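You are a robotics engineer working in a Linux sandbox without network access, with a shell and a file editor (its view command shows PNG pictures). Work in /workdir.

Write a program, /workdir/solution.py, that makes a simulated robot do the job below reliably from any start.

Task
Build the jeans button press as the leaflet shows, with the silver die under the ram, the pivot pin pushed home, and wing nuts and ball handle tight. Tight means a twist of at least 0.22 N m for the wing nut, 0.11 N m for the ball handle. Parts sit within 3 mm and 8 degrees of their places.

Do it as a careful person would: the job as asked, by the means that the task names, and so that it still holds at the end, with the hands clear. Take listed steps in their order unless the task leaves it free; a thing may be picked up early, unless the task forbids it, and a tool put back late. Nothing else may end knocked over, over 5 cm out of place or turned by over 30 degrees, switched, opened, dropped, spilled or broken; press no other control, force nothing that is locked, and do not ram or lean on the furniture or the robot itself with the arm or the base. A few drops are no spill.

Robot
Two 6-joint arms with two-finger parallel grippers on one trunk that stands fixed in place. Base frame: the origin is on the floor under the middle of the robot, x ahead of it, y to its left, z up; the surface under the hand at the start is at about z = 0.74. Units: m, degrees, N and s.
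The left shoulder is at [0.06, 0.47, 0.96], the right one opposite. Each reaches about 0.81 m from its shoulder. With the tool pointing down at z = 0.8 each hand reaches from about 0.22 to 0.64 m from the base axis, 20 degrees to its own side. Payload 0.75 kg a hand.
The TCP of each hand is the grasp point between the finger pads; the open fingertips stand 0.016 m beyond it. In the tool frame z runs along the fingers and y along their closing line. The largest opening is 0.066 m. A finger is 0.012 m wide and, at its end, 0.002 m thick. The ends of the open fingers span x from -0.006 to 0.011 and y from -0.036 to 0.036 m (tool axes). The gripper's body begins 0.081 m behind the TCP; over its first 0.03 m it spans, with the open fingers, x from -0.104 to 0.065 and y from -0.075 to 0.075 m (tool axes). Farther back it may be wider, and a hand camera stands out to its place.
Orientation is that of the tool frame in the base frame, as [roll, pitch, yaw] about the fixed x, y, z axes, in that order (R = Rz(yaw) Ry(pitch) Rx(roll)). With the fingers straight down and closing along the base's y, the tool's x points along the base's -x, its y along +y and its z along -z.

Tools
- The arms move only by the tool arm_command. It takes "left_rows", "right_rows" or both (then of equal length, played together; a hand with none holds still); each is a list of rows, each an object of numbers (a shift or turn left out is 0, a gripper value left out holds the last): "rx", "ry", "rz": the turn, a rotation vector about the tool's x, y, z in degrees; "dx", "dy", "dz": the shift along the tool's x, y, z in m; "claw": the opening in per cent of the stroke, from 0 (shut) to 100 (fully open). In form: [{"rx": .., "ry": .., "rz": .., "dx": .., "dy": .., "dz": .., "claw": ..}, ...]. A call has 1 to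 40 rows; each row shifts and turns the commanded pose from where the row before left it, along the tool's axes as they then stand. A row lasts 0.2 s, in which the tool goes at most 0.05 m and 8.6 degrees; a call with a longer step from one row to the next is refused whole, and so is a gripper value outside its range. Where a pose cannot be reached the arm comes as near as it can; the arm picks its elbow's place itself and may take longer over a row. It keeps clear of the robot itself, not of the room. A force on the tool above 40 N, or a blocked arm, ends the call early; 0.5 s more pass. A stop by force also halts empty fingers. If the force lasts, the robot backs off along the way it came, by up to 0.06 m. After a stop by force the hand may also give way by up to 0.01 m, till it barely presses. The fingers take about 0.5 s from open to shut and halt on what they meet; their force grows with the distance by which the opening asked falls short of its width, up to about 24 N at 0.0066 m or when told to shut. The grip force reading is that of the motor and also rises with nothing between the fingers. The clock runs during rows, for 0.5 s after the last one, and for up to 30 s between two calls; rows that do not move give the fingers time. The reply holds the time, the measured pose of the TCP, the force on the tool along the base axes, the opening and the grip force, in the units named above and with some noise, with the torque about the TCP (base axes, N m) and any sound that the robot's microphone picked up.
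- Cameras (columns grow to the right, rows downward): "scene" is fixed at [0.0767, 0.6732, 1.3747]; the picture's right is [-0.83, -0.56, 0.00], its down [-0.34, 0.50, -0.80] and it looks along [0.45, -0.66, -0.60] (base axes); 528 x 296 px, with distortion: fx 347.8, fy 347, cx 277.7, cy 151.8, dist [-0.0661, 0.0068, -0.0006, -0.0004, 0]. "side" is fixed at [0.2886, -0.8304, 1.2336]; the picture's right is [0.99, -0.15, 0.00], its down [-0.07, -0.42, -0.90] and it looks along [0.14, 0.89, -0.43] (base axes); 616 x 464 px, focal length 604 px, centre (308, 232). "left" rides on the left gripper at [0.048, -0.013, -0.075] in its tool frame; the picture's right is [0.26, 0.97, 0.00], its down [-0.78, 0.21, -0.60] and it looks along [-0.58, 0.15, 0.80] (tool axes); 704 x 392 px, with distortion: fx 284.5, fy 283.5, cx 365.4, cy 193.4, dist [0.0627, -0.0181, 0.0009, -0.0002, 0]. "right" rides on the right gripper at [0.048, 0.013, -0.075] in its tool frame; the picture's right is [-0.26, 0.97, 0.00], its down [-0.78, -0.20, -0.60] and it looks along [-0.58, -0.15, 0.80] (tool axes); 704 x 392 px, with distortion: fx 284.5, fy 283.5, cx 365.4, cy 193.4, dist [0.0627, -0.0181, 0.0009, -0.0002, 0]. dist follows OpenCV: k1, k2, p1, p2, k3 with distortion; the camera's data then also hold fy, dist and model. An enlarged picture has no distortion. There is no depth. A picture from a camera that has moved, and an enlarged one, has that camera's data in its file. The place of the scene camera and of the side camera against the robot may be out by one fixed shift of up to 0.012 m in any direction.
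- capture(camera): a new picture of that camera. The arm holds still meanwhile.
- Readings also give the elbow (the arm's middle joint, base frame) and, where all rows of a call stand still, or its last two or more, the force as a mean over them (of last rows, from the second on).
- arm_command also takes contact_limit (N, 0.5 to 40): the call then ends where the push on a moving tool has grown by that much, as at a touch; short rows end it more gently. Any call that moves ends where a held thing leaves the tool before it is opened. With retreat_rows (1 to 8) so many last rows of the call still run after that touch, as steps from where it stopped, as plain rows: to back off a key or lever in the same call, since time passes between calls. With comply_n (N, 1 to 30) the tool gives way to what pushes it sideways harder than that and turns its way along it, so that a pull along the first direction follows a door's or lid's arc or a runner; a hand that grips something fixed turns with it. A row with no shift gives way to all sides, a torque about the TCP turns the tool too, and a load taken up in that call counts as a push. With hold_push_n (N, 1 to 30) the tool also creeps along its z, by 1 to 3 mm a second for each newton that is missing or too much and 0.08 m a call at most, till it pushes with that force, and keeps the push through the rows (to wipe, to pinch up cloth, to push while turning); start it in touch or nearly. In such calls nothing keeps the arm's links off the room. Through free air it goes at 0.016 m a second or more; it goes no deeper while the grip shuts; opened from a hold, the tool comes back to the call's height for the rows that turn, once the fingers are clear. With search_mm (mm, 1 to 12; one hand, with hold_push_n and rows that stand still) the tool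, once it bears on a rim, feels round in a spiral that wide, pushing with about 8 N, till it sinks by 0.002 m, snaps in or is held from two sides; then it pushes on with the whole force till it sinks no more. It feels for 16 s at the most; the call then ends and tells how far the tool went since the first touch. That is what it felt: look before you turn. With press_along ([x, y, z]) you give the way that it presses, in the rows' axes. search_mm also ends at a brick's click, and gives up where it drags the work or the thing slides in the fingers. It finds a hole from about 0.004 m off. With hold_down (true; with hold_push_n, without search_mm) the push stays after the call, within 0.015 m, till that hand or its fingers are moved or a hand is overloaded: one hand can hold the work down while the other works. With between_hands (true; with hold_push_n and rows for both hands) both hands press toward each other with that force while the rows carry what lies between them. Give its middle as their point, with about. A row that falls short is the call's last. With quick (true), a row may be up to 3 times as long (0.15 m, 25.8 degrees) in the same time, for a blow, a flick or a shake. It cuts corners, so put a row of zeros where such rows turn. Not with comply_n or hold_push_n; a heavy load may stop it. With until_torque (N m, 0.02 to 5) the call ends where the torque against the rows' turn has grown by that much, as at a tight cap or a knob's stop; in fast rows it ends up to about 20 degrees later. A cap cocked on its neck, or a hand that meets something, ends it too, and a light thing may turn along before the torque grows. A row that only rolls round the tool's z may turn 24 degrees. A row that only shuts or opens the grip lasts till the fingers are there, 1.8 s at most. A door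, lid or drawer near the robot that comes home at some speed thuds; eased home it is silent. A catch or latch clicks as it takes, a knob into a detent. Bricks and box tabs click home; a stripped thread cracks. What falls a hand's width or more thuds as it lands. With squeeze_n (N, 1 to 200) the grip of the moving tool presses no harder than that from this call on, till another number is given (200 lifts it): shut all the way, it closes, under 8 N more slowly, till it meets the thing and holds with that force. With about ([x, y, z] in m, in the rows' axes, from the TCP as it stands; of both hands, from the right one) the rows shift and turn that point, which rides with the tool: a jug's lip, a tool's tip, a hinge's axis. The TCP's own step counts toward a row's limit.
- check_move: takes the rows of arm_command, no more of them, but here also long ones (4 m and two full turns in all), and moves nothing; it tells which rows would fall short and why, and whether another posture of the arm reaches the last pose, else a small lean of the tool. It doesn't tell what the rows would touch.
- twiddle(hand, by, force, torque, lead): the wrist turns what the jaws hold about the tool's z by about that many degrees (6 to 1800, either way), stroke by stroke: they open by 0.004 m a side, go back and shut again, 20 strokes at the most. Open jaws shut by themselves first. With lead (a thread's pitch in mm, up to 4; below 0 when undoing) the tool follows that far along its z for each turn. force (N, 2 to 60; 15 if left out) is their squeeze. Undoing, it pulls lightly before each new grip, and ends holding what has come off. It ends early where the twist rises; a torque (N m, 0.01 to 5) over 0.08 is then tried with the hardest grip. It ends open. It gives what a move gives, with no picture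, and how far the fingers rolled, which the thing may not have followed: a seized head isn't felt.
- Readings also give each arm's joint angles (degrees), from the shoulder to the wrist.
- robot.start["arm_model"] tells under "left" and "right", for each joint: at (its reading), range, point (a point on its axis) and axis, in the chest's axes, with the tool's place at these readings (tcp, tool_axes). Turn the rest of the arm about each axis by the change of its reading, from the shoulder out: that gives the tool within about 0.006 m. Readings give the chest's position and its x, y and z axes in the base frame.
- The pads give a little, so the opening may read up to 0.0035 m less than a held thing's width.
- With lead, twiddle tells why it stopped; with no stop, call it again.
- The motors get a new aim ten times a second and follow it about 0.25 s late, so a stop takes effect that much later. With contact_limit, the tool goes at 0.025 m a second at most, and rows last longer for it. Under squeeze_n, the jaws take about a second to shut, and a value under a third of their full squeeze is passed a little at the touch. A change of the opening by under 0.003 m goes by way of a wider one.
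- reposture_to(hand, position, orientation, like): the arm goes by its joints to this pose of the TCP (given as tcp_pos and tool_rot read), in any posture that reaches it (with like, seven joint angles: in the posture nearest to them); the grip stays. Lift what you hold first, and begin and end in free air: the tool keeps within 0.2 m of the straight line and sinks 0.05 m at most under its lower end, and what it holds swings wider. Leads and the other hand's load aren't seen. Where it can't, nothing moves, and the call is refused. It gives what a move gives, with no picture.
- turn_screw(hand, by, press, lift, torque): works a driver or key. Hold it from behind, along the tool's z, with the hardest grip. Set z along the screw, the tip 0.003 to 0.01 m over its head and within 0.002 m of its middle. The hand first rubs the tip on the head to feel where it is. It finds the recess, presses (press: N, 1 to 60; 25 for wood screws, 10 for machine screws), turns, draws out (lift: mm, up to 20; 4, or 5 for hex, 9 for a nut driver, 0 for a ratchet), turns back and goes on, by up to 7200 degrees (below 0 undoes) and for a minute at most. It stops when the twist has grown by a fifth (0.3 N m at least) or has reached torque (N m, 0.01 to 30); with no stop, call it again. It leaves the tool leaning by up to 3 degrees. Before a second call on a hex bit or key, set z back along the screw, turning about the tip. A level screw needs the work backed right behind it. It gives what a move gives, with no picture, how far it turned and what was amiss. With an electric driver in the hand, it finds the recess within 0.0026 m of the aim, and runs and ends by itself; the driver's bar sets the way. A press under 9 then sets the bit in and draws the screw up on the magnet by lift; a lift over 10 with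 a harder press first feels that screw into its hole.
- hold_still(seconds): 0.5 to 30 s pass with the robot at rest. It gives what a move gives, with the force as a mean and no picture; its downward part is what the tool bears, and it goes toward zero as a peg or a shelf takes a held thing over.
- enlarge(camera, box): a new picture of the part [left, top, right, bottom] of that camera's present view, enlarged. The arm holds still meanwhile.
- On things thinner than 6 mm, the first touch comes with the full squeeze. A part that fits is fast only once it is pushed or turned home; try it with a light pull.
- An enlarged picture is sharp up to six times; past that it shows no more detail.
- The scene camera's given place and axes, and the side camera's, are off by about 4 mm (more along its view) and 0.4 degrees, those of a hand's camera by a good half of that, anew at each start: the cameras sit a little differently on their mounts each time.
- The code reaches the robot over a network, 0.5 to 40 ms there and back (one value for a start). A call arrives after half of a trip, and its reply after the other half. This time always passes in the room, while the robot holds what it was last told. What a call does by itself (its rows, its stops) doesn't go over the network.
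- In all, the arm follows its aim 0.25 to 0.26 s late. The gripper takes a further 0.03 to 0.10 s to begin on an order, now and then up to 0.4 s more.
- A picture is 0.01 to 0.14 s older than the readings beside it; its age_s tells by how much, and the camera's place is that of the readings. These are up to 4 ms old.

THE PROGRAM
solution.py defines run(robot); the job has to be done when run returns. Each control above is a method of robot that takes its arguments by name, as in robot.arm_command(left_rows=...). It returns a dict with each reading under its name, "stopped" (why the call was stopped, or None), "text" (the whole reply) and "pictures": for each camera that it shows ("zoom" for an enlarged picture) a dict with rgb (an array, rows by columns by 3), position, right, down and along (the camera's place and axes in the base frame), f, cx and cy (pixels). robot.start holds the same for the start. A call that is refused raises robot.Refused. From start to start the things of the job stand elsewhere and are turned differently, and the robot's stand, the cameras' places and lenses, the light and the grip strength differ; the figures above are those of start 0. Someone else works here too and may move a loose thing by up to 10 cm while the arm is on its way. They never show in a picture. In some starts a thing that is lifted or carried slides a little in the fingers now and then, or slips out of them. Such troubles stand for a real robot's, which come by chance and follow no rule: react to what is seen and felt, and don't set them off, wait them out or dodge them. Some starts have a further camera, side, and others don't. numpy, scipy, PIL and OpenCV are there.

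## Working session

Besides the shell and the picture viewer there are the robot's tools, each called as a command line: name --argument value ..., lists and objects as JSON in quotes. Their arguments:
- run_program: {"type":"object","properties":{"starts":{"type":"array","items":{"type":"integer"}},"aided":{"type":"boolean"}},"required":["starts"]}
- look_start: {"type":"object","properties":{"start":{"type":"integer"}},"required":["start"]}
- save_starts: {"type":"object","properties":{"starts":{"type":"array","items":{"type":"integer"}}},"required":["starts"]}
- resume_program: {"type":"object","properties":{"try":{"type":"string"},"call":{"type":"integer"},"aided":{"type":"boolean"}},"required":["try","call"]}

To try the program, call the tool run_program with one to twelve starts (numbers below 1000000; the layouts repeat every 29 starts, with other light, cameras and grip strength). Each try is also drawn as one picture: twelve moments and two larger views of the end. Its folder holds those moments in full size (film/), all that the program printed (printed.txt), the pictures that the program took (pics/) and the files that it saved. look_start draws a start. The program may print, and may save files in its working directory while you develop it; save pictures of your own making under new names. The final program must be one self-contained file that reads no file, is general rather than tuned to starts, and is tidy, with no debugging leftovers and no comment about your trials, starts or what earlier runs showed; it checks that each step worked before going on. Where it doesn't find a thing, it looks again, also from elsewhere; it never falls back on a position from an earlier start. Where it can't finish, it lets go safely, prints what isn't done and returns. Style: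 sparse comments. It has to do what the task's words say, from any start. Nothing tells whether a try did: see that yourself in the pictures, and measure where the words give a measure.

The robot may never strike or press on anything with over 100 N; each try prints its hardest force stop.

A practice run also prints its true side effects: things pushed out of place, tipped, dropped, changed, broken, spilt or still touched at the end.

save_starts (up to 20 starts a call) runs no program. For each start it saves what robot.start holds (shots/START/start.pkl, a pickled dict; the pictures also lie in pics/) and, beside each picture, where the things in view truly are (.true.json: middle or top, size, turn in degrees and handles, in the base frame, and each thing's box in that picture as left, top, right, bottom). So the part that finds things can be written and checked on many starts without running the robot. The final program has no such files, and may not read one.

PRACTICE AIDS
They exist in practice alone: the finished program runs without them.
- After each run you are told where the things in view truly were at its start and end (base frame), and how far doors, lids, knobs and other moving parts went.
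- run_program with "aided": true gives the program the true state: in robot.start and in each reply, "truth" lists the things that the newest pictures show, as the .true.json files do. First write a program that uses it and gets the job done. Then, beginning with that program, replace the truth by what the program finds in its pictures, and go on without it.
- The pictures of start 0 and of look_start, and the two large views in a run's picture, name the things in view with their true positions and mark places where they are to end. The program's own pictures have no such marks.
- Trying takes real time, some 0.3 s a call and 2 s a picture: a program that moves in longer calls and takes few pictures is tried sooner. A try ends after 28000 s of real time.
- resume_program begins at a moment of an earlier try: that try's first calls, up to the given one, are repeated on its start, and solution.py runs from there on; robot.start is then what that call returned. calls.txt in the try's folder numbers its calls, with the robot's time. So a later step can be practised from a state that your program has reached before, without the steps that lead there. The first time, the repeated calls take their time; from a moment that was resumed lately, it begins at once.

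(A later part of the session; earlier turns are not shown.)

```bash
cd /workdir && cat src/arm.py src/devlog.py exp/e6.py tools.py
```

```text
class Halted(Exception):
    """A move was ended early by the robot."""


class Arm:
    """One arm: its calibration against the board, and moves that allow for the joints' friction.

    The world's frame is the board's: its top is at BOARD_Z and its grid lines lie at multiples of GRID.
    """

    SPREAD = np.r_[np.full(6, 1.6 * DEG), np.full(3, 0.5 * DEG), np.full(3, 0.003), 0.012, 0.012, 0.005]

    def __init__(self, robot, side):
        self.robot, self.side = robot, side
        self.sign = 1 if side == 'left' else -1
        start = robot.start
        self.chain = Chain(np.round(np.add(start['arm_model'][side]['point'][1], start['chest position']), 3))
        self.take(start)
        self.aim = self.told
        self.lens = inv(self.told) @ View(start['pictures'][side]).told
        self.errors = np.zeros(15)
        self.sightings = []
        self.learnt = np.zeros((2, 6))
        self.load = 0.0
        self.held = None
        self.in_step = False

    def take(self, reply):
        side = self.side
        self.told = pose(Rotation.from_euler('xyz', reply[side + '_tool_rot'], degrees=True).as_matrix(), reply[side + '_tcp_pos'])
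        q = np.radians(np.delete(reply[side + '_joint angles'], 2)) * [-self.sign, 1, 1, -self.sign, 1, -self.sign]
        T, axes, points = self.chain.frames(q)
        J = np.vstack([np.cross(axes, T[:3, 3] - points).T * 14, axes.T, np.eye(6)])
        miss = np.r_[(self.told[:3, 3] - T[:3, 3]) * 14, rotvec(self.told[:3, :3] @ T[:3, :3].T), np.zeros(6)]
        self.q = q + np.linalg.lstsq(J, miss, rcond=None)[0]
        self.width = reply[side + '_gripper_width']
        self.torque = np.array(reply[side + '_ft_torque'])

    def fk(self, q, errors=None):
        e = self.errors if errors is None else errors
        return shifted(self.chain.fk(q + e[:6]), e[12:])

    def ik(self, T, near=None, reach=0.598):
        q = self.chain.ik(shifted(T, -self.errors[12:]), near, reach)
        return None if q is None else q - self.errors[:6]

    @property
    def tool(self):
        return self.fk(self.q)

    def camera(self, q, told, errors=None):
        e = self.errors if errors is None else errors
        return self.fk(q, e) @ pose(rot(e[6:9]), e[9:12]) @ inv(self.chain.fk(q)) @ told

    def eye(self, tool):
        return tool @ pose(rot(self.errors[6:9]), self.errors[9:12]) @ self.lens

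    def facing(self, point, distance, yaw, slant, spin=0.0):
        """The tool's pose at which its camera sees the point above the fingers, looking toward yaw."""
        ray = rot_z(yaw) @ [math.sin(slant), 0, -math.cos(slant)]
        right = rot(ray * spin) @ rot_z(yaw)[:, 1]
        R = np.column_stack([right, np.cross(ray, right), ray]) @ rot([-0.38, 0, 0])
        return pose(R, point - ray * distance) @ inv(self.eye(np.eye(4)))

    def _seen(self, picture):
        view = View(picture)
        view.arm, view.q = self, self.q
        view.T = self.camera(self.q, view.told)
        view.fingers = fingers(round(self.width * 1000))
        view.blockers = [(view.fingers, self.tool, 0.0005)]
        return view

    def look(self):
        return self._seen(self.robot.capture(camera=self.side)['pictures'][self.side])

    def zoom(self, points, border=0.008):
        """An enlarged picture of these points, or None if they are out of view."""
        whole = View(self.robot.start['pictures'][self.side])
        whole.T = self.eye(self.tool)
        px = whole.project(points)
        if not whole.inside(px).any():
            return None
        size = np.array([whole.w, whole.h])
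        rim = border * whole.f[0] / np.linalg.norm(np.mean(points, 0) - whole.T[:3, 3])
        low, high = np.maximum(px.min(0) - rim, 0), np.minimum(px.max(0) + rim, size)
        half = size / 2 * np.clip(np.max((high - low) / size), 1 / 5, 1)
        centre = np.clip((low + high) / 2, half, size - half)
        return self.enlarged([*(centre - half), *(centre + half)])

    def enlarged(self, box):
        return self._seen(self.robot.enlarge(camera=self.side, box=[float(v) for v in box])['pictures']['zoom'])

    def _misses(self, sighting, errors):
        q, told, T, _ = sighting
        C = self.camera(q, told, errors)
        return np.r_[T[:3, 3] - C[:3, 3], rotvec(T[:3, :3] @ C[:3, :3].T)]

    def _linearised(self, sighting):
        miss = self._misses(sighting, self.errors)
        return miss, np.column_stack([miss - self._misses(sighting, self.errors + d * 1e-5) for d in np.eye(15)]) * 1e5

    def _solve(self):
        for _ in range(2):
            H, pull = np.diag(self.SPREAD ** -2), -self.errors / self.SPREAD ** 2
            for sighting in self.sightings:
                miss, J = self._linearised(sighting)
                W = sighting[3] / (1 + (miss @ sighting[3] @ miss / 40 if len(self.sightings) > 3 else 0))
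                H, pull = H + J.T @ W @ J, pull + J.T @ W @ miss
            self.errors = self.errors + np.linalg.solve(H, pull)
        self.doubt = np.linalg.inv(H)

    def calibrate(self, view):
        """Improves the arm's model by the grid in this picture."""
        found = fit_grid(view, view.T, 0.1 if len(self.sightings) < 4 else 0.03)
        if found is None:
            return False
        T, H = found
        noise = 6 * np.linalg.inv(H + np.eye(6)) + np.diag([0.0003] * 3 + [0.06 * DEG] * 3) ** 2
        T[:2, 3] += np.round((view.T[:2, 3] - T[:2, 3]) / GRID) * GRID
        miss, J = self._linearised((view.q, view.told, T, None))
        S = np.linalg.inv(J @ (self.doubt if self.sightings else np.diag(self.SPREAD ** 2)) @ J.T + noise)
        hops = GRID * np.array([(i, j, 0, 0, 0, 0) for i in (-1, 0, 1) for j in (-1, 0, 1)])
        surprise = np.einsum('ij,jk,ik->i', miss + hops, S, miss + hops)
        if surprise.min() > 150:
            return False
        self.sightings.append((view.q, view.told, shifted(T, hops[surprise.argmin(), :3]), np.linalg.inv(noise)))
        self._solve()
        view.T = self.camera(view.q, view.told)
        return True

    def hop(self, shift):
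        """Renumbers the grid's squares."""
        self.sightings = [(q, told, shifted(T, shift), W) for q, told, T, W in self.sightings]
        self.errors[12:] += shift
        self._solve()

    def band(self, q):
        """How far the aim must lead each joint to turn it backward and forward."""
        T, axes, points = self.chain.frames(q)
        out = np.cross(axes[1], UP)
        elbow, wrist, tip = (np.array([points[2], points[3], T[:3, 3]]) - points[0]) @ out
        weight = 4.7 * elbow + 5.5 * (wrist - elbow) + 1.3 * (tip - wrist) + 3.5 * self.load * tip
        sag = np.cross(T[:3, 3] - points, UP * 9.8 * self.load)
        sag = np.sum(sag * axes, 1) / [1e9, 1e9, 227, 10.4, 37, 10.4]
        return np.radians([[-0.2, -weight, -0.35, 0, -0.25, 0], [0.2, 0.45 - 0.35 * weight, 0.1, 0, -0.25, 0]]) + sag + self.learnt

    def resync(self, q=None):
        """Gives the robot an absolute aim; only in free air."""
        q = self.q if q is None else q
        q = q + self.band(q).mean(0)
        self.aim = self.chain.fk(q)
        like = np.insert(np.degrees(q) * [-self.sign, 1, 1, -self.sign, 1, -self.sign], 2, 0)
        self.take(self.robot.reposture_to(
            hand=self.side, position=self.aim[:3, 3].tolist(), like=like.tolist(),
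            orientation=Rotation.from_matrix(self.aim[:3, :3]).as_euler('xyz', degrees=True).tolist()))
        self.in_step = True

    def _send(self, rows, **options):
        for first in range(0, len(rows), 40):
            reply = self.robot.arm_command(**{self.side + '_rows': rows[first:first + 40]}, **options)
            self.take(reply)
            if reply['stopped']:
                self.aim, self.in_step = self.chain.fk(self.q + self.band(self.q).mean(0)), False
                raise Halted(reply['stopped'])

    def _rows_to(self, q):
        goal, rows = self.chain.fk(q), []
        start = self.aim
        count = 1 + int(max(np.linalg.norm(goal[:3, 3] - start[:3, 3]) / 0.048, angle_between(start, goal) / (8.4 * DEG)))
        for k in range(count):
            T = between(start, goal, (k + 1) / count)
            step = inv(self.aim) @ T
            rows.append(dict(zip(('dx', 'dy', 'dz', 'rx', 'ry', 'rz'), np.r_[step[:3, 3], np.degrees(rotvec(step[:3, :3]))].tolist())))
            self.aim = T
        return rows

    def drive(self, path, pace=0.03, free=True, rest=True, opening=None):
        """Follows joint waypoints at pace m a row. In free air the friction is learnt; rest takes the strain off at the end."""
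        first = last = self.q
        way, rows = np.full(6, 0.5), []
        for goal in path:
            A, B = self.chain.fk(last), self.chain.fk(goal)
            turn = max(angle_between(A, B), np.abs(goal - last).max() * 0.7)
            count = 1 + int(max(np.linalg.norm(B[:3, 3] - A[:3, 3]) / pace, turn / min(7.5 * DEG, pace * 5)))
            moving = np.abs(goal - last) > 0.02 * DEG
            way = np.where(moving, goal > last, way)
            for k in range(count):
                q = last + (goal - last) * (k + 1) / count
                low, high = self.band(q)
                rows += self._rows_to(q + low + (high - low) * way)
            first, last = last, goal
        rows += [{}, {}]
        if rest:
            rows += self._rows_to(last + (low + high) / 2)
        if opening is not None:
            rows[0]['claw'] = min(100.0, 100 * opening / STROKE)
        self._send(rows)
        if free:
            self._learn(first, last, way, 0.3 if rest else 0.5)

    def _learn(self, first, goal, way, gain):
        T, axes, points = self.chain.frames(self.q)
        short = goal - self.q
        short[:3] = np.linalg.solve(np.cross(axes, T[:3, 3] - points)[:3].T, self.chain.fk(goal)[:3, 3] - T[:3, 3])
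        short = np.clip(short, -0.6 * DEG, 0.6 * DEG)
        self.learnt[:, 3:] += 0.06 * short[3:] * (abs(goal[4]) > 0.4)
        for j in range(3):
            if way[j] != 0.5:
                self.learnt[int(way[j]), j] += short[j] * gain * (1 if abs(goal[j] - first[j]) > 0.2 * DEG else 0.5)

    def line(self, T, start=None, q=None):
        """Joint waypoints of a straight way to T, or None."""
        start, q = (self.tool, self.q) if start is None else (start, q)
        count = 1 + int(max(np.linalg.norm(T[:3, 3] - start[:3, 3]) / 0.012, angle_between(start, T) / (6 * DEG)))
        path = []
        for k in range(count):
            before, q = q, self.ik(between(start, T, (k + 1) / count), q)
            if q is None or np.abs(q - before).max() > 0.6:
                return None
            path.append(q)
        return path

    def slide(self, T, **options):
        path = self.line(T)
        if path is None:
            raise Halted('out of reach')
        self.drive(path, **options)

    def settle(self, T, within=0.0007, point=(0, 0, 0.01), tries=6):
        """Goes to T and corrects till the given point of the tool is that near."""
        for _ in range(tries):
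            if np.linalg.norm(apply(T, point) - apply(self.tool, point)) < within and angle_between(T, self.tool) < 1.2 * DEG:
                return True
            self.slide(T, pace=0.012)
        return False

    def jaws(self, opening, squeeze=200):
        self._send([{'claw': min(100.0, 100 * opening / STROKE)}], squeeze_n=squeeze)


import pickle as _pk, time as _tm, traceback as _tb
_LOG = []


def note(*a):
    _LOG.append(' '.join(np.array2string(x, precision=2, suppress_small=True, max_line_width=200) if isinstance(x, np.ndarray) else f'{x:.3g}' if isinstance(x, float) else str(x) for x in a))


_STASH = []


def stash(**k):
    _STASH.append(k)


class Logged:
    def __init__(self, robot):
        self._r = robot; self.start = robot.start; self.Refused = robot.Refused; self.log = []; self.n = 0
        self.log.append((0, 'start', {}, self._slim(robot.start))); self.truth = robot.start.get('truth'); self.clock = 0
    def _slim(self, r):
        o = {k: v for k, v in r.items() if k != 'pictures'}
        o['pictures'] = {k: {a: b for a, b in p.items() if a != 'rgb'} for k, p in r.get('pictures', {}).items()}
        return o
    def __getattr__(self, name):
        f = getattr(self._r, name)
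        def call(**kw):
            r = f(**kw)
            self.n += 1
            self.log.append((self.n, name, kw, self._slim(r)))
            if 'truth' in r: self.truth = r['truth']
            self.clock = r.get('clock', self.clock)
            extra = [l for l in r['text'].split('\n') if l and not l.startswith(('clock', 'left_', 'right_', 'chest', 'left j', 'right j', 'truth'))] if 'clock' in r else []
            if extra or r.get('stopped'): note('   >>', self.n, name, r.get('stopped'), ' | '.join(extra)[:400])
            return r
        return call
    def save(self):
        _pk.dump(self.log, open('log.pkl', 'wb')); _pk.dump(_STASH, open('stash.pkl', 'wb')); open('notes.txt', 'w').write('\n'.join(_LOG) + '\n')


def run(robot):
    global ROBOT
    ROBOT = Logged(robot)
    try: main(ROBOT)
    except Exception: note(_tb.format_exc()); print(_tb.format_exc()[-1500:])
    finally:
        note('cpu', _tm.process_time(), 'clock', ROBOT.clock); ROBOT.save()


SURVEY = [(0.33, 0.38, 0), (0.48, 0.38, 0), (0.63, 0.36, 0), (0.63, 0.12, 0), (0.48, 0.12, 0), (0.32, 0.1, 0), (0.40, 0.05, 100), (0.45, 0.2, -110)]


def survey_pose(arm, x, y, spin):
    point = np.array([x, y * arm.sign, BOARD_Z])
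    for slant, yaw, distance in itertools.product((12, 20, 28, 36, 44), (0, 15, 30), (0.31, 0.35, 0.39)):
        T = arm.facing(point, distance, -yaw * DEG * arm.sign, slant * DEG, spin * DEG * arm.sign)
        q = arm.ik(T, reach=0.58)
        if q is not None and T[2, 3] > 0.97:
            return q


def main(robot):
    arms = [Arm(robot, s) for s in ('left', 'right')]
    park = lambda arm: arm.ik(pose(tool_axes(0.3 * arm.sign, 0), [0.22, 0.52 * arm.sign, 1.06]))
    for arm in arms:
        arm.resync()
        arm.drive([park(arm)])
    for arm in arms:
        for place in SURVEY:
            arm.drive([survey_pose(arm, *place)], pace=0.045)
            arm.look(); arm.enlarged([176, 0, 528, 196])
        arm.drive([park(arm)], pace=0.045)
import pickle,glob,json,sys,os
import numpy as np
from PIL import Image
def lib(*names,**consts):
    g=dict(consts)
    for n in names: exec(compile(open(n).read(),n,'exec'),g)
    g.update(consts)
    return g
def load_run(d):
    log=pickle.load(open(d+'/log.pkl','rb'))
    files=sorted([f for f in glob.glob(d+'/pics/*.png') if not os.path.basename(f).startswith('000')],key=lambda f:int(os.path.basename(f).split('_')[0]))
    out=[];k=0;last=log[0][3]
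    for n,name,kw,r in log[1:]:
        if 'left_tcp_pos' in r: last=r
        for cam,p in r['pictures'].items():
            p=dict(p); p['file']=files[k]; k+=1
            out.append(dict(n=n,cam=kw.get('camera',cam),zoom=cam=='zoom',pic=p,state=last))
    return log,out
def rgb(p):
    p=dict(p); p['rgb']=np.array(Image.open(p['file']).convert('RGB')); return p
```

View /workdir/start0/pics/000_side.png

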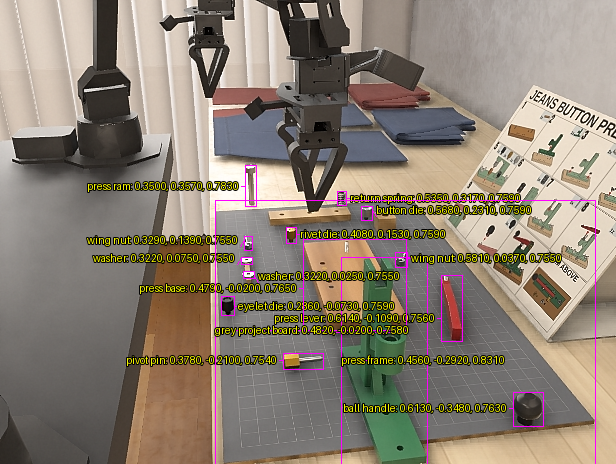

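run_program --starts '[2,3,5,6,7,8,9,12,13,15,17,19]' --aided true

```text
start 2: the program ran to its end; ended at 68 s after 56 calls; force stops 0; side effects: none; picture: runs/009_start2/film.png
truly, at the start (base frame, m): press frame middle [0.593, -0.29, 0.831], turned 164.0 degrees; washer middle [0.322, 0.125, 0.755], turned -90.0 degrees; washer middle [0.322, 0.075, 0.755], turned -90.0 degrees; button die middle [0.504, 0.226, 0.759], turned 164.0 degrees; rivet die middle [0.329, 0.285, 0.759], turned -59.0 degrees; eyelet die middle [0.278, 0.059, 0.759], turned 173.0 degrees; return spring middle [0.565, 0.152, 0.759], turned -71.0 degrees; press ram middle [0.57, -0.096, 0.789], turned 41.0 degrees; press lever middle [0.384, 0.028, 0.756], turned -90.0 degrees; pivot pin middle [0.378, -0.16, 0.754], turned -90.0 degrees; wing nut middle [0.351, 0.209, 0.755], turned 70.0 degrees; wing nut middle [0.306, -0.248, 0.755], turned 68.0 degrees; ball handle middle [0.317, -0.303, 0.763], turned -42.0 degrees; press base middle [0.479, 0.03, 0.765], turned -90.0 degrees; grey project board middle [0.482, 0.03, 0.758], turned -90.0 degrees
truly, at the end (base frame, m): press frame middle [0.593, -0.29, 0.831], turned 164.0 degrees; washer middle [0.322, 0.125, 0.755], turned -90.0 degrees; washer middle [0.322, 0.075, 0.755], turned -90.0 degrees; button die middle [0.504, 0.226, 0.759], turned 164.0 degrees; rivet die middle [0.329, 0.285, 0.759], turned -59.0 degrees; eyelet die middle [0.278, 0.059, 0.759], turned 173.0 degrees; return spring middle [0.565, 0.152, 0.759], turned -71.0 degrees; press ram middle [0.57, -0.096, 0.789], turned 41.0 degrees; press lever middle [0.384, 0.028, 0.756], turned -90.0 degrees; pivot pin middle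 [0.378, -0.16, 0.754], turned -90.0 degrees; wing nut middle [0.351, 0.209, 0.755], turned 70.0 degrees; wing nut middle [0.306, -0.248, 0.755], turned 68.0 degrees; ball handle middle [0.317, -0.303, 0.763], turned -42.0 degrees

start 3: the program ran to its end; ended at 67 s after 56 calls; force stops 0; side effects: none; picture: runs/009_start3/film.png
truly, at the start (base frame, m): press frame middle [0.547, -0.111, 0.831], turned 170.0 degrees; washer middle [0.322, 0.225, 0.755], turned -90.0 degrees; washer middle [0.322, 0.175, 0.755], turned -90.0 degrees; button die middle [0.595, 0.118, 0.759], turned -76.0 degrees; rivet die middle [0.293, 0.295, 0.759], turned 71.0 degrees; eyelet die middle [0.554, 0.432, 0.759], turned -85.0 degrees; return spring middle [0.274, 0.176, 0.759], turned 129.0 degrees; press ram middle [0.415, 0.302, 0.789], turned 3.0 degrees; press lever middle [0.384, 0.128, 0.756], turned -90.0 degrees; pivot pin middle [0.378, -0.06, 0.754], turned -90.0 degrees; wing nut middle [0.285, -0.044, 0.755], turned 63.0 degrees; wing nut middle [0.496, -0.262, 0.749], turned 80.0 degrees; ball handle middle [0.285, -0.123, 0.763], turned 103.0 degrees; press base middle [0.479, 0.13, 0.765], turned -90.0 degrees; grey project board middle [0.482, 0.13, 0.758], turned -90.0 degrees
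truly, at the end (base frame, m): press frame middle [0.547, -0.111, 0.831], turned 170.0 degrees; washer middle [0.322, 0.225, 0.755], turned -90.0 degrees; washer middle [0.322, 0.175, 0.755], turned -90.0 degrees; button die middle [0.595, 0.118, 0.759], turned -76.0 degrees; rivet die middle [0.293, 0.295, 0.759], turned 71.0 degrees; eyelet die middle [0.554, 0.432, 0.759], turned -85.0 degrees; return spring middle [0.274, 0.176, 0.759], turned 129.0 degrees; press ram middle [0.415, 0.302, 0.789], turned 3.0 degrees; press lever middle [0.384, 0.128, 0.756], turned -90.0 degrees; pivot pin middle [0.378, -0.06, 0.754], turned -90.0 degrees; wing nut middle [0.285, -0.044, 0.755], turned 63.0 degrees; wing nut middle [0.496, -0.262, 0.749], turned 80.0 degrees; ball handle middle [0.285, -0.123, 0.763], turned 103.0 degrees

start 5: the program ran to its end; ended at 65 s after 56 calls; force stops 0; side effects: none; picture: runs/009_start5/film.png
truly, at the start (base frame, m): press frame middle [0.537, -0.362, 0.831], turned -81.0 degrees; washer middle [0.322, -0.025, 0.755], turned -90.0 degrees; washer middle [0.322, -0.075, 0.755], turned -90.0 degrees; button die middle [0.286, -0.106, 0.759], turned 83.0 degrees; rivet die middle [0.599, 0.126, 0.755], turned -11.0 degrees; eyelet die middle [0.59, 0.039, 0.759], turned -19.0 degrees; return spring middle [0.508, 0.035, 0.759], turned -130.0 degrees; press ram middle [0.517, 0.083, 0.789], turned -55.0 degrees; press lever middle [0.372, -0.041, 0.756], turned -106.0 degrees; pivot pin middle [0.378, -0.31, 0.754], turned -90.0 degrees; wing nut middle [0.429, 0.103, 0.755], turned 137.0 degrees; wing nut middle [0.28, -0.065, 0.755], turned -18.0 degrees; ball handle middle [0.36, -0.263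, 0.763], turned 4.0 degrees; press base middle [0.479, -0.12, 0.765], turned -90.0 degrees
truly, at the end (base frame, m): press frame middle [0.537, -0.362, 0.831], turned -81.0 degrees; washer middle [0.322, -0.025, 0.755], turned -90.0 degrees; washer middle [0.322, -0.075, 0.755], turned -90.0 degrees; button die middle [0.286, -0.106, 0.759], turned 83.0 degrees; rivet die middle [0.599, 0.126, 0.755], turned -11.0 degrees; eyelet die middle [0.59, 0.039, 0.759], turned -19.0 degrees; return spring middle [0.508, 0.035, 0.759], turned -130.0 degrees; press ram middle [0.517, 0.083, 0.789], turned -55.0 degrees; press lever middle [0.372, -0.041, 0.756], turned -106.0 degrees; pivot pin middle [0.378, -0.31, 0.754], turned -90.0 degrees; wing nut middle [0.429, 0.103, 0.755], turned 137.0 degrees; wing nut middle [0.28, -0.065, 0.755], turned -18.0 degrees; ball handle middle [0.36, -0.263, 0.763], turned 4.0 degrees

start 6: the program ran to its end; ended at 68 s after 56 calls; force stops 0; side effects: none; picture: runs/009_start6/film.png
truly, at the start (base frame, m): press frame middle [0.633, -0.218, 0.831], turned 99.0 degrees; washer middle [0.372, 0.125, 0.755], turned -90.0 degrees; washer middle [0.372, 0.075, 0.755], turned -90.0 degrees; button die middle [0.388, 0.393, 0.751], turned 180.0 degrees; rivet die middle [0.525, 0.24, 0.759], turned -104.0 degrees; eyelet die middle [0.659, 0.278, 0.759], turned 78.0 degrees; return spring middle [0.376, 0.291, 0.759], turned 113.0 degrees; press ram middle [0.33, 0.251, 0.789], turned -64.0 degrees; press lever middle [0.448, 0.104, 0.756], turned -92.0 degrees; pivot pin middle [0.428, -0.16, 0.754], turned -90.0 degrees; wing nut middle [0.344, -0.144, 0.755], turned 96.0 degrees; wing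 nut middle [0.547, -0.381, 0.749], turned -101.0 degrees; ball handle middle [0.538, -0.163, 0.763], turned 39.0 degrees; press base middle [0.529, 0.03, 0.765], turned -90.0 degrees; grey project board middle [0.532, 0.03, 0.758], turned -90.0 degrees
truly, at the end (base frame, m): press frame middle [0.633, -0.218, 0.831], turned 99.0 degrees; washer middle [0.372, 0.125, 0.755], turned -90.0 degrees; washer middle [0.372, 0.075, 0.755], turned -90.0 degrees; button die middle [0.388, 0.393, 0.751], turned 180.0 degrees; rivet die middle [0.525, 0.24, 0.759], turned -104.0 degrees; eyelet die middle [0.659, 0.278, 0.759], turned 78.0 degrees; return spring middle [0.376, 0.291, 0.759], turned 113.0 degrees; press ram middle [0.33, 0.251, 0.789], turned -64.0 degrees; press lever middle [0.448, 0.104, 0.756], turned -92.0 degrees; pivot pin middle [0.428, -0.16, 0.754], turned -90.0 degrees; wing nut middle [0.344, -0.144, 0.755], turned 96.0 degrees; wing nut middle [0.547, -0.381, 0.749], turned -101.0 degrees; ball handle middle [0.538, -0.163, 0.763], turned 39.0 degrees

start 7: the program ran to its end; ended at 70 s after 56 calls; force stops 0; side effects: none; picture: runs/009_start7/film.png
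truly, at the start (base frame, m): press frame middle [0.475, -0.242, 0.831], turned 151.0 degrees; washer middle [0.272, 0.175, 0.755], turned -90.0 degrees; button die middle [0.46, 0.243, 0.759], turned -143.0 degrees; rivet die middle [0.289, 0.383, 0.759], turned 171.0 degrees; eyelet die middle [0.559, 0.313, 0.759], turned 77.0 degrees; return spring middle [0.605, 0.268, 0.759], turned -88.0 degrees; press ram middle [0.577, 0.11, 0.789], turned 12.0 degrees; press lever middle [0.458, -0.071, 0.756], turned -178.0 degrees; pivot pin middle [0.328, -0.11, 0.754], turned -90.0 degrees; wing nut middle [0.362, 0.244, 0.755], turned -54.0 degrees; wing nut middle [0.568, -0.008, 0.755], turned 127.0 degrees; ball handle middle [0.314, -0.31, 0.757], turned 38.0 degrees; press base middle [0.429, 0.08, 0.765], turned -90.0 degrees; grey project board middle [0.432, 0.08, 0.758], turned -90.0 degrees; button press leaflet middle [0.773, 0.079, 0.873], turned -94.0 degrees
truly, at the end (base frame, m): press frame middle [0.475, -0.242, 0.831], turned 151.0 degrees; washer middle [0.272, 0.175, 0.755], turned -90.0 degrees; washer middle [0.272, 0.125, 0.755], turned -90.0 degrees; button die middle [0.46, 0.243, 0.759], turned -143.0 degrees; rivet die middle [0.289, 0.383, 0.759], turned 171.0 degrees; eyelet die middle [0.559, 0.313, 0.759], turned 77.0 degrees; return spring middle [0.605, 0.268, 0.759], turned -88.0 degrees; press ram middle [0.577, 0.11, 0.789], turned 12.0 degrees; press lever middle [0.458, -0.071, 0.756], turned -178.0 degrees; pivot pin middle [0.328, -0.11, 0.754], turned -90.0 degrees; wing nut middle [0.362, 0.244, 0.755], turned -54.0 degrees; wing nut middle [0.568, -0.008, 0.755], turned 127.0 degrees; ball handle middle [0.314,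 -0.31, 0.757], turned 38.0 degrees

start 8: the program ran to its end; ended at 67 s after 56 calls; force stops 0; side effects: none; picture: runs/009_start8/film.png
truly, at the start (base frame, m): press frame middle [0.557, -0.351, 0.829], turned 26.0 degrees; washer middle [0.322, 0.125, 0.755], turned -90.0 degrees; washer middle [0.322, 0.075, 0.755], turned -90.0 degrees; button die middle [0.612, 0.085, 0.759], turned 177.0 degrees; rivet die middle [0.316, 0.225, 0.759], turned 114.0 degrees; eyelet die middle [0.598, 0.291, 0.759], turned -51.0 degrees; return spring middle [0.372, 0.369, 0.759], turned 37.0 degrees; press ram middle [0.598, 0.184, 0.789], turned -141.0 degrees; press lever middle [0.528, -0.144, 0.756], turned -179.0 degrees; pivot pin middle [0.378, -0.16, 0.754], turned -90.0 degrees; wing nut middle [0.339, -0.305, 0.755], turned -163.0 degrees; wing nut middle [0.574, -0.1, 0.755], turned -95.0 degrees; ball handle middle [0.284, -0.406, 0.755], turned 41.0 degrees; press base middle [0.479, 0.03, 0.765], turned -90.0 degrees; grey project board middle [0.482, 0.03, 0.758], turned -90.0 degrees
truly, at the end (base frame, m): press frame middle [0.557, -0.351, 0.829], turned 26.0 degrees; washer middle [0.322, 0.125, 0.755], turned -90.0 degrees; washer middle [0.322, 0.075, 0.755], turned -90.0 degrees; button die middle [0.612, 0.085, 0.759], turned 177.0 degrees; rivet die middle [0.316, 0.225, 0.759], turned 114.0 degrees; eyelet die middle [0.598, 0.291, 0.759], turned -51.0 degrees; return spring middle [0.372, 0.369, 0.759], turned 37.0 degrees; press ram middle [0.598, 0.184, 0.789], turned -141.0 degrees; press lever middle [0.528, -0.144, 0.756], turned -179.0 degrees; pivot pin middle [0.378, -0.16, 0.754], turned -90.0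 degrees; wing nut middle [0.339, -0.305, 0.755], turned -163.0 degrees; wing nut middle [0.574, -0.1, 0.755], turned -95.0 degrees; ball handle middle [0.284, -0.406, 0.755], turned 41.0 degrees

start 9: the program ran to its end; ended at 68 s after 56 calls; force stops 0; side effects: none; picture: runs/009_start9/film.png
truly, at the start (base frame, m): press frame middle [0.46, -0.392, 0.831], turned 89.0 degrees; washer middle [0.372, 0.025, 0.755], turned -90.0 degrees; washer middle [0.372, -0.025, 0.755], turned -90.0 degrees; button die middle [0.373, 0.232, 0.759], turned 164.0 degrees; rivet die middle [0.327, 0.193, 0.759], turned 31.0 degrees; eyelet die middle [0.567, 0.297, 0.749], turned -1.0 degrees; return spring middle [0.518, 0.152, 0.759], turned -121.0 degrees; press ram middle [0.633, 0.166, 0.789], turned 14.0 degrees; press lever middle [0.435, -0.05, 0.756], turned -76.0 degrees; pivot pin middle [0.428, -0.26, 0.754], turned -90.0 degrees; wing nut middle [0.614, 0.023, 0.755], turned -118.0 degrees; wing nut middle [0.602, -0.38, 0.755], turned -115.0 degrees; ball handle middle [0.355, -0.28, 0.763], turned -118.0 degrees; press base middle [0.529, -0.07, 0.765], turned -90.0 degrees; grey project board middle [0.532, -0.07, 0.758], turned -90.0 degrees
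truly, at the end (base frame, m): press frame middle [0.46, -0.392, 0.831], turned 89.0 degrees; washer middle [0.372, 0.025, 0.755], turned -90.0 degrees; washer middle [0.372, -0.025, 0.755], turned -90.0 degrees; button die middle [0.373, 0.232, 0.759], turned 164.0 degrees; rivet die middle [0.327, 0.193, 0.759], turned 31.0 degrees; eyelet die middle [0.567, 0.297, 0.749], turned -1.0 degrees; return spring middle [0.518, 0.152, 0.759], turned -121.0 degrees; press ram middle [0.633, 0.166, 0.789], turned 14.0 degrees; press lever middle [0.435, -0.05, 0.756], turned -76.0 degrees; pivot pin middle [0.428, -0.26, 0.754], turned -90.0 degrees; wing nut middle [0.614, 0.023, 0.755], turned -118.0 degrees; wing nut middle [0.602, -0.38, 0.755], turned -115.0 degrees; ball handle middle [0.355, -0.28, 0.763], turned -118.0 degrees

start 12: the program ran to its end; ended at 69 s after 56 calls; force stops 0; side effects: none; picture: runs/009_start12/film.png
truly, at the start (base frame, m): press frame middle [0.419, -0.25, 0.83], turned 76.0 degrees; washer middle [0.322, 0.225, 0.755], turned -90.0 degrees; washer middle [0.322, 0.175, 0.755], turned -90.0 degrees; button die middle [0.669, 0.274, 0.759], turned -168.0 degrees; rivet die middle [0.356, 0.246, 0.759], turned -63.0 degrees; eyelet die middle [0.346, 0.399, 0.759], turned 1.0 degrees; return spring middle [0.278, 0.17, 0.759], turned -155.0 degrees; press ram middle [0.411, 0.452, 0.789], turned 113.0 degrees; press lever middle [0.592, 0.182, 0.756], turned -119.0 degrees; pivot pin middle [0.378, -0.06, 0.754], turned -90.0 degrees; wing nut middle [0.372, 0.133, 0.755], turned 6.0 degrees; wing nut middle [0.438, 0.343, 0.755], turned -7.0 degrees; ball handle middle [0.288, -0.127, 0.763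], turned 71.0 degrees; press base middle [0.479, 0.13, 0.765], turned -90.0 degrees; grey project board middle [0.482, 0.13, 0.758], turned -90.0 degrees
truly, at the end (base frame, m): press frame middle [0.419, -0.25, 0.83], turned 76.0 degrees; washer middle [0.322, 0.225, 0.755], turned -90.0 degrees; washer middle [0.322, 0.175, 0.755], turned -90.0 degrees; button die middle [0.669, 0.274, 0.759], turned -168.0 degrees; rivet die middle [0.356, 0.246, 0.759], turned -63.0 degrees; eyelet die middle [0.346, 0.399, 0.759], turned 1.0 degrees; return spring middle [0.278, 0.17, 0.759], turned -155.0 degrees; press ram middle [0.411, 0.452, 0.789], turned 113.0 degrees; press lever middle [0.592, 0.182, 0.756], turned -119.0 degrees; pivot pin middle [0.378, -0.06, 0.754], turned -90.0 degrees; wing nut middle [0.372, 0.133, 0.755], turned 6.0 degrees; wing nut middle [0.438, 0.343, 0.755], turned -7.0 degrees; ball handle middle [0.288, -0.127, 0.763], turned 71.0 degrees

start 13: the program ran to its end; ended at 70 s after 56 calls; force stops 0; side effects: none; picture: runs/009_start13/film.png
truly, at the start (base frame, m): press frame middle [0.591, -0.372, 0.831], turned -92.0 degrees; washer middle [0.322, -0.025, 0.755], turned -90.0 degrees; washer middle [0.322, -0.075, 0.755], turned -90.0 degrees; button die middle [0.396, 0.01, 0.759], turned 26.0 degrees; rivet die middle [0.383, 0.089, 0.759], turned 146.0 degrees; eyelet die middle [0.531, 0.245, 0.753], turned 112.0 degrees; return spring middle [0.581, 0.168, 0.759], turned -15.0 degrees; press ram middle [0.409, 0.267, 0.749], turned -1.0 degrees; press lever middle [0.384, -0.122, 0.756], turned -90.0 degrees; pivot pin middle [0.378, -0.31, 0.754], turned -90.0 degrees; wing nut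 middle [0.536, 0.116, 0.755], turned 176.0 degrees; wing nut middle [0.3, -0.296, 0.755], turned -42.0 degrees; ball handle middle [0.31, -0.205, 0.763], turned 41.0 degrees; press base middle [0.479, -0.12, 0.765], turned -90.0 degrees; grey project board middle [0.482, -0.12, 0.758], turned -90.0 degrees
truly, at the end (base frame, m): press frame middle [0.591, -0.372, 0.831], turned -92.0 degrees; washer middle [0.322, -0.025, 0.755], turned -90.0 degrees; washer middle [0.322, -0.075, 0.755], turned -90.0 degrees; button die middle [0.396, 0.01, 0.759], turned 26.0 degrees; rivet die middle [0.383, 0.089, 0.759], turned 146.0 degrees; eyelet die middle [0.531, 0.245, 0.753], turned 112.0 degrees; return spring middle [0.581, 0.168, 0.759], turned -15.0 degrees; press ram middle [0.409, 0.267, 0.749], turned -1.0 degrees; press lever middle [0.384, -0.122, 0.756], turned -90.0 degrees; pivot pin middle [0.378, -0.31, 0.754], turned -90.0 degrees; wing nut middle [0.536, 0.116, 0.755], turned 176.0 degrees; wing nut middle [0.3, -0.296, 0.755], turned -42.0 degrees; ball handle middle [0.31, -0.205, 0.763], turned 41.0 degrees

start 15: the program ran to its end; ended at 69 s after 56 calls; force stops 0; side effects: none; picture: runs/009_start15/film.png
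truly, at the start (base frame, m): press frame middle [0.514, -0.255, 0.829], turned 88.0 degrees; washer middle [0.322, 0.225, 0.755], turned -90.0 degrees; washer middle [0.322, 0.175, 0.755], turned -90.0 degrees; button die middle [0.648, 0.213, 0.759], turned -38.0 degrees; rivet die middle [0.571, 0.19, 0.759], turned -1.0 degrees; eyelet die middle [0.656, 0.265, 0.759], turned -24.0 degrees; return spring middle [0.402, 0.347, 0.759], turned 155.0 degrees; press ram middle [0.485, 0.353, 0.789], turned 24.0 degrees; press lever middle [0.284, 0.062, 0.756], turned 90.0 degrees; pivot pin middle [0.378, -0.06, 0.754], turned -90.0 degrees; wing nut middle [0.303, -0.232, 0.746], turned 175.0 degrees; wing nut middle [0.273, 0.214, 0.755], turned 59.0 degrees; ball handle middle [0.313, -0.091, 0.763], turned -61.0 degrees; press base middle [0.479, 0.13, 0.765], turned -90.0 degrees; grey project board middle [0.482, 0.13, 0.758], turned -90.0 degrees
truly, at the end (base frame, m): press frame middle [0.514, -0.255, 0.829], turned 88.0 degrees; washer middle [0.322, 0.225, 0.755], turned -90.0 degrees; washer middle [0.322, 0.175, 0.755], turned -90.0 degrees; button die middle [0.648, 0.213, 0.759], turned -38.0 degrees; rivet die middle [0.571, 0.19, 0.759], turned -1.0 degrees; eyelet die middle [0.656, 0.265, 0.759], turned -24.0 degrees; return spring middle [0.402, 0.347, 0.759], turned 155.0 degrees; press ram middle [0.485, 0.353, 0.789], turned 24.0 degrees; press lever middle [0.284, 0.062, 0.756], turned 90.0 degrees; pivot pin middle [0.378, -0.06, 0.754], turned -90.0 degrees; wing nut middle [0.303, -0.232, 0.746], turned 175.0 degrees; wing nut middle [0.273, 0.214, 0.755], turned 59.0 degrees; ball handle middle [0.313, -0.091, 0.763], turned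 -61.0 degrees

start 17: the program ran to its end; ended at 68 s after 56 calls; force stops 0; side effects: none; picture: runs/009_start17/film.png
truly, at the start (base frame, m): press frame middle [0.416, -0.494, 0.829], turned -169.0 degrees; washer middle [0.272, -0.025, 0.755], turned -90.0 degrees; washer middle [0.272, -0.075, 0.755], turned -90.0 degrees; button die middle [0.456, 0.192, 0.759], turned 172.0 degrees; rivet die middle [0.508, 0.143, 0.755], turned -88.0 degrees; eyelet die middle [0.528, 0.011, 0.759], turned 33.0 degrees; return spring middle [0.364, 0.079, 0.759], turned 153.0 degrees; press ram middle [0.592, -0.101, 0.789], turned -179.0 degrees; press lever middle [0.334, -0.122, 0.756], turned -90.0 degrees; pivot pin middle [0.328, -0.31, 0.754], turned -90.0 degrees; wing nut middle [0.531, -0.187, 0.755], turned 17.0 degrees; wing nut middle [0.515, -0.242, 0.755], turned 154.0 degrees; ball handle middle [0.443, -0.337, 0.763], turned 44.0 degrees; press base middle [0.429, -0.12, 0.765], turned -90.0 degrees; grey project board middle [0.432, -0.12, 0.758], turned -90.0 degrees
truly, at the end (base frame, m): press frame middle [0.416, -0.494, 0.829], turned -169.0 degrees; washer middle [0.272, -0.025, 0.755], turned -90.0 degrees; washer middle [0.272, -0.075, 0.755], turned -90.0 degrees; button die middle [0.456, 0.192, 0.759], turned 172.0 degrees; rivet die middle [0.508, 0.143, 0.755], turned -88.0 degrees; eyelet die middle [0.528, 0.011, 0.759], turned 33.0 degrees; return spring middle [0.364, 0.079, 0.759], turned 153.0 degrees; press ram middle [0.592, -0.101, 0.789], turned -179.0 degrees; press lever middle [0.334, -0.122, 0.756], turned -90.0 degrees; pivot pin middle [0.328, -0.31, 0.754], turned -90.0 degrees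; wing nut middle [0.531, -0.187, 0.755], turned 17.0 degrees; wing nut middle [0.515, -0.242, 0.755], turned 154.0 degrees; ball handle middle [0.443, -0.337, 0.763], turned 44.0 degrees

start 19: the program ran to its end; ended at 68 s after 56 calls; force stops 0; side effects: none; picture: runs/009_start19/film.png
truly, at the start (base frame, m): press frame middle [0.597, -0.316, 0.831], turned 91.0 degrees; washer middle [0.372, 0.075, 0.755], turned -90.0 degrees; washer middle [0.372, 0.025, 0.755], turned -90.0 degrees; button die middle [0.406, 0.258, 0.757], turned -91.0 degrees; rivet die middle [0.585, 0.197, 0.759], turned -126.0 degrees; eyelet die middle [0.404, 0.127, 0.759], turned 80.0 degrees; return spring middle [0.589, 0.343, 0.753], turned -48.0 degrees; press ram middle [0.646, -0.078, 0.789], turned 16.0 degrees; press lever middle [0.434, -0.022, 0.756], turned -90.0 degrees; pivot pin middle [0.428, -0.21, 0.754], turned -90.0 degrees; wing nut middle [0.536, 0.187, 0.755], turned 129.0 degrees; wing nut middle [0.337, -0.383, 0.749], turned 104.0 degrees; ball handle middle [0.392, -0.109, 0.763], turned -130.0 degrees; press base middle [0.529, -0.02, 0.765], turned -90.0 degrees; grey project board middle [0.532, -0.02, 0.758], turned -90.0 degrees
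truly, at the end (base frame, m): press frame middle [0.597, -0.316, 0.831], turned 91.0 degrees; washer middle [0.372, 0.075, 0.755], turned -90.0 degrees; washer middle [0.372, 0.025, 0.755], turned -90.0 degrees; button die middle [0.406, 0.258, 0.757], turned -91.0 degrees; rivet die middle [0.585, 0.197, 0.759], turned -126.0 degrees; eyelet die middle [0.404, 0.127, 0.759], turned 80.0 degrees; return spring middle [0.589, 0.343, 0.753], turned -48.0 degrees; press ram middle [0.646, -0.078, 0.789], turned 16.0 degrees; press lever middle [0.434, -0.022, 0.756], turned -90.0 degrees; pivot pin middle [0.428, -0.21, 0.754], turned -90.0 degrees; wing nut middle [0.536, 0.187, 0.755], turned 129.0 degrees; wing nut middle [0.337, -0.383, 0.749], turned 104.0 degrees; ball handle middle [0.392, -0.109, 0.763], turned -130.0 degrees
```

```bash
cd /workdir && ls runs/009_start13/pics | head -50 && cat mont.py && python mont.py tmp/a.png 4 0.55 $(ls runs/009_start13/pics/*_left.png runs/009_start13/pics/*_right.png | grep -v '/000' | sort -t/ -k4 -n)
```

```text
000_left.json
000_left.png
000_right.json
000_right.png
000_scene.json
000_scene.png
000_side.json
000_side.png
008_left.json
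008_left.png
009_zoom.json
009_zoom.png
011_left.json
011_left.png
012_zoom.json
012_zoom.png
014_left.json
014_left.png
015_zoom.json
015_zoom.png
018_left.json
018_left.png
019_zoom.json
019_zoom.png
021_left.json
021_left.png
022_zoom.json
022_zoom.png
024_left.json
024_left.png
025_zoom.json
025_zoom.png
028_left.json
028_left.png
029_zoom.json
029_zoom.png
033_left.json
033_left.png
034_zoom.json
034_zoom.png
038_right.json
038_right.png
039_zoom.json
039_zoom.png
041_right.json
041_right.png
042_zoom.json
042_zoom.png
044_right.json
044_right.png
import sys
from PIL import Image
def mont(files,out,cols=2,scale=1.0):
    ims=[Image.open(f).convert('RGB') for f in files]
    ims=[i.resize((int(i.width*scale),int(i.height*scale)),Image.LANCZOS) for i in ims]
    w=max(i.width for i in ims);h=max(i.height for i in ims)
    rows=(len(ims)+cols-1)//cols
    M=Image.new('RGB',(w*cols,h*rows))
    for k,i in enumerate(ims): M.paste(i,((k%cols)*w,(k//cols)*h))
    M.save(out)
if __name__=='__main__':
    mont(sys.argv[4:],sys.argv[1],int(sys.argv[2]),float(sys.argv[3]))
```

View /workdir/tmp/a.png

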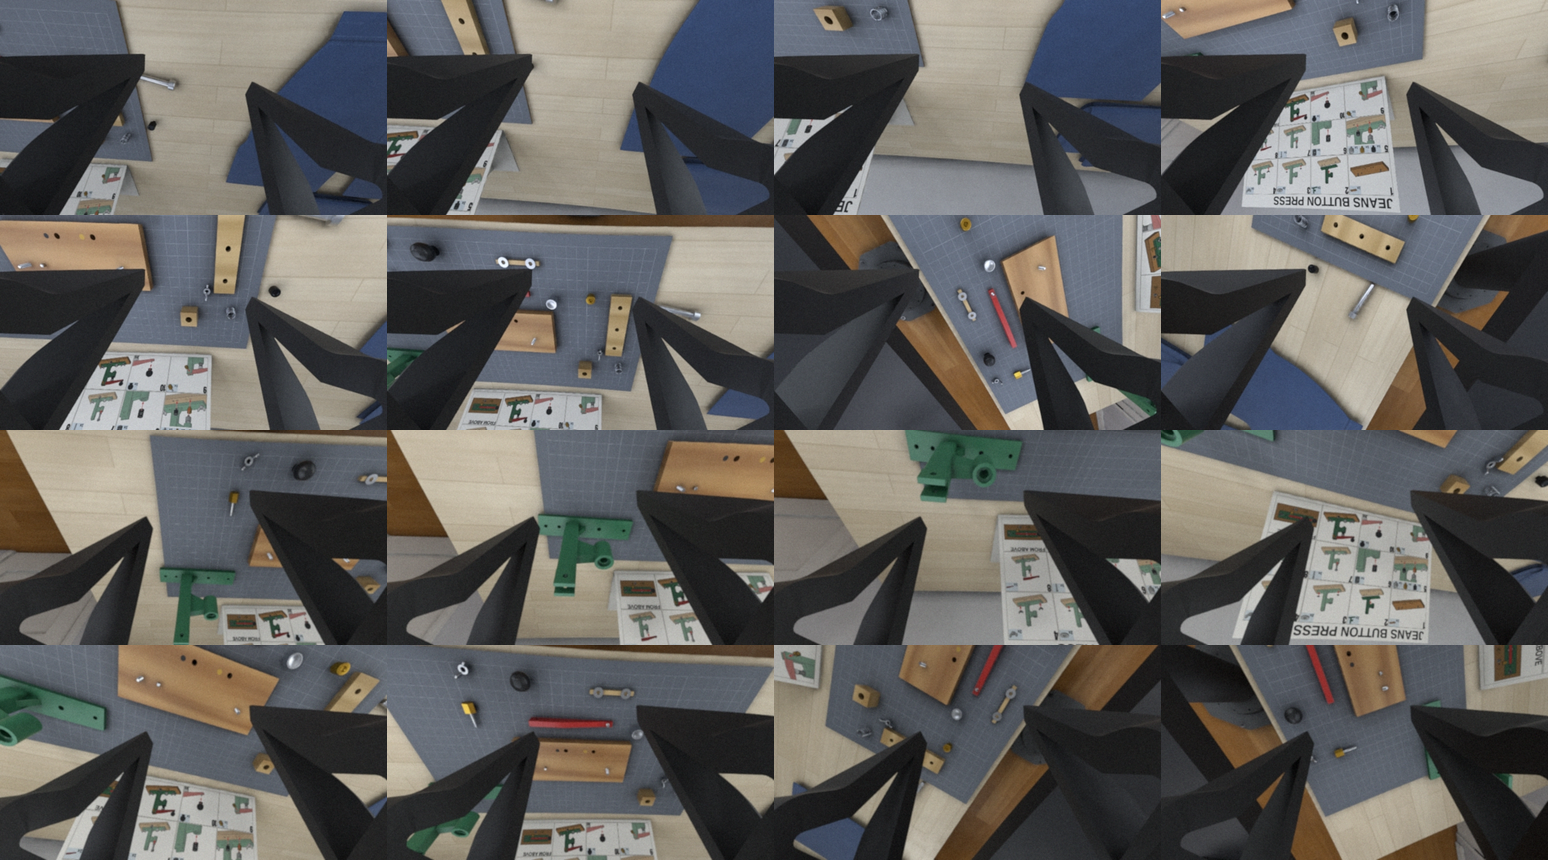

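```bash
cd /workdir && python mont.py tmp/a.png 4 0.55 $(ls runs/009_start15/pics/*_zoom.png | sort -t/ -k4 -n); python -c "
from PIL import Image
print(Image.open('runs/009_start15/pics/009_zoom.png').size)"; cat runs/009_start15/pics/009_zoom.json; cat runs/009_start15/notes.txt; ls runs/009_start*/pics/000_side.png | wc -l
```

```text
(704, 390)
{"position": [0.2661, 0.3808, 1.0481], "right": [0.0035, 1.0, -0.0007], "down": [0.8332, -0.0025, 0.5529], "along": [0.5529, -0.0026, -0.8332], "f": 577.1, "cx": 377.5, "cy": 384.9, "age_s": 0.052}cpu 1.24 clock 69.1
12
```

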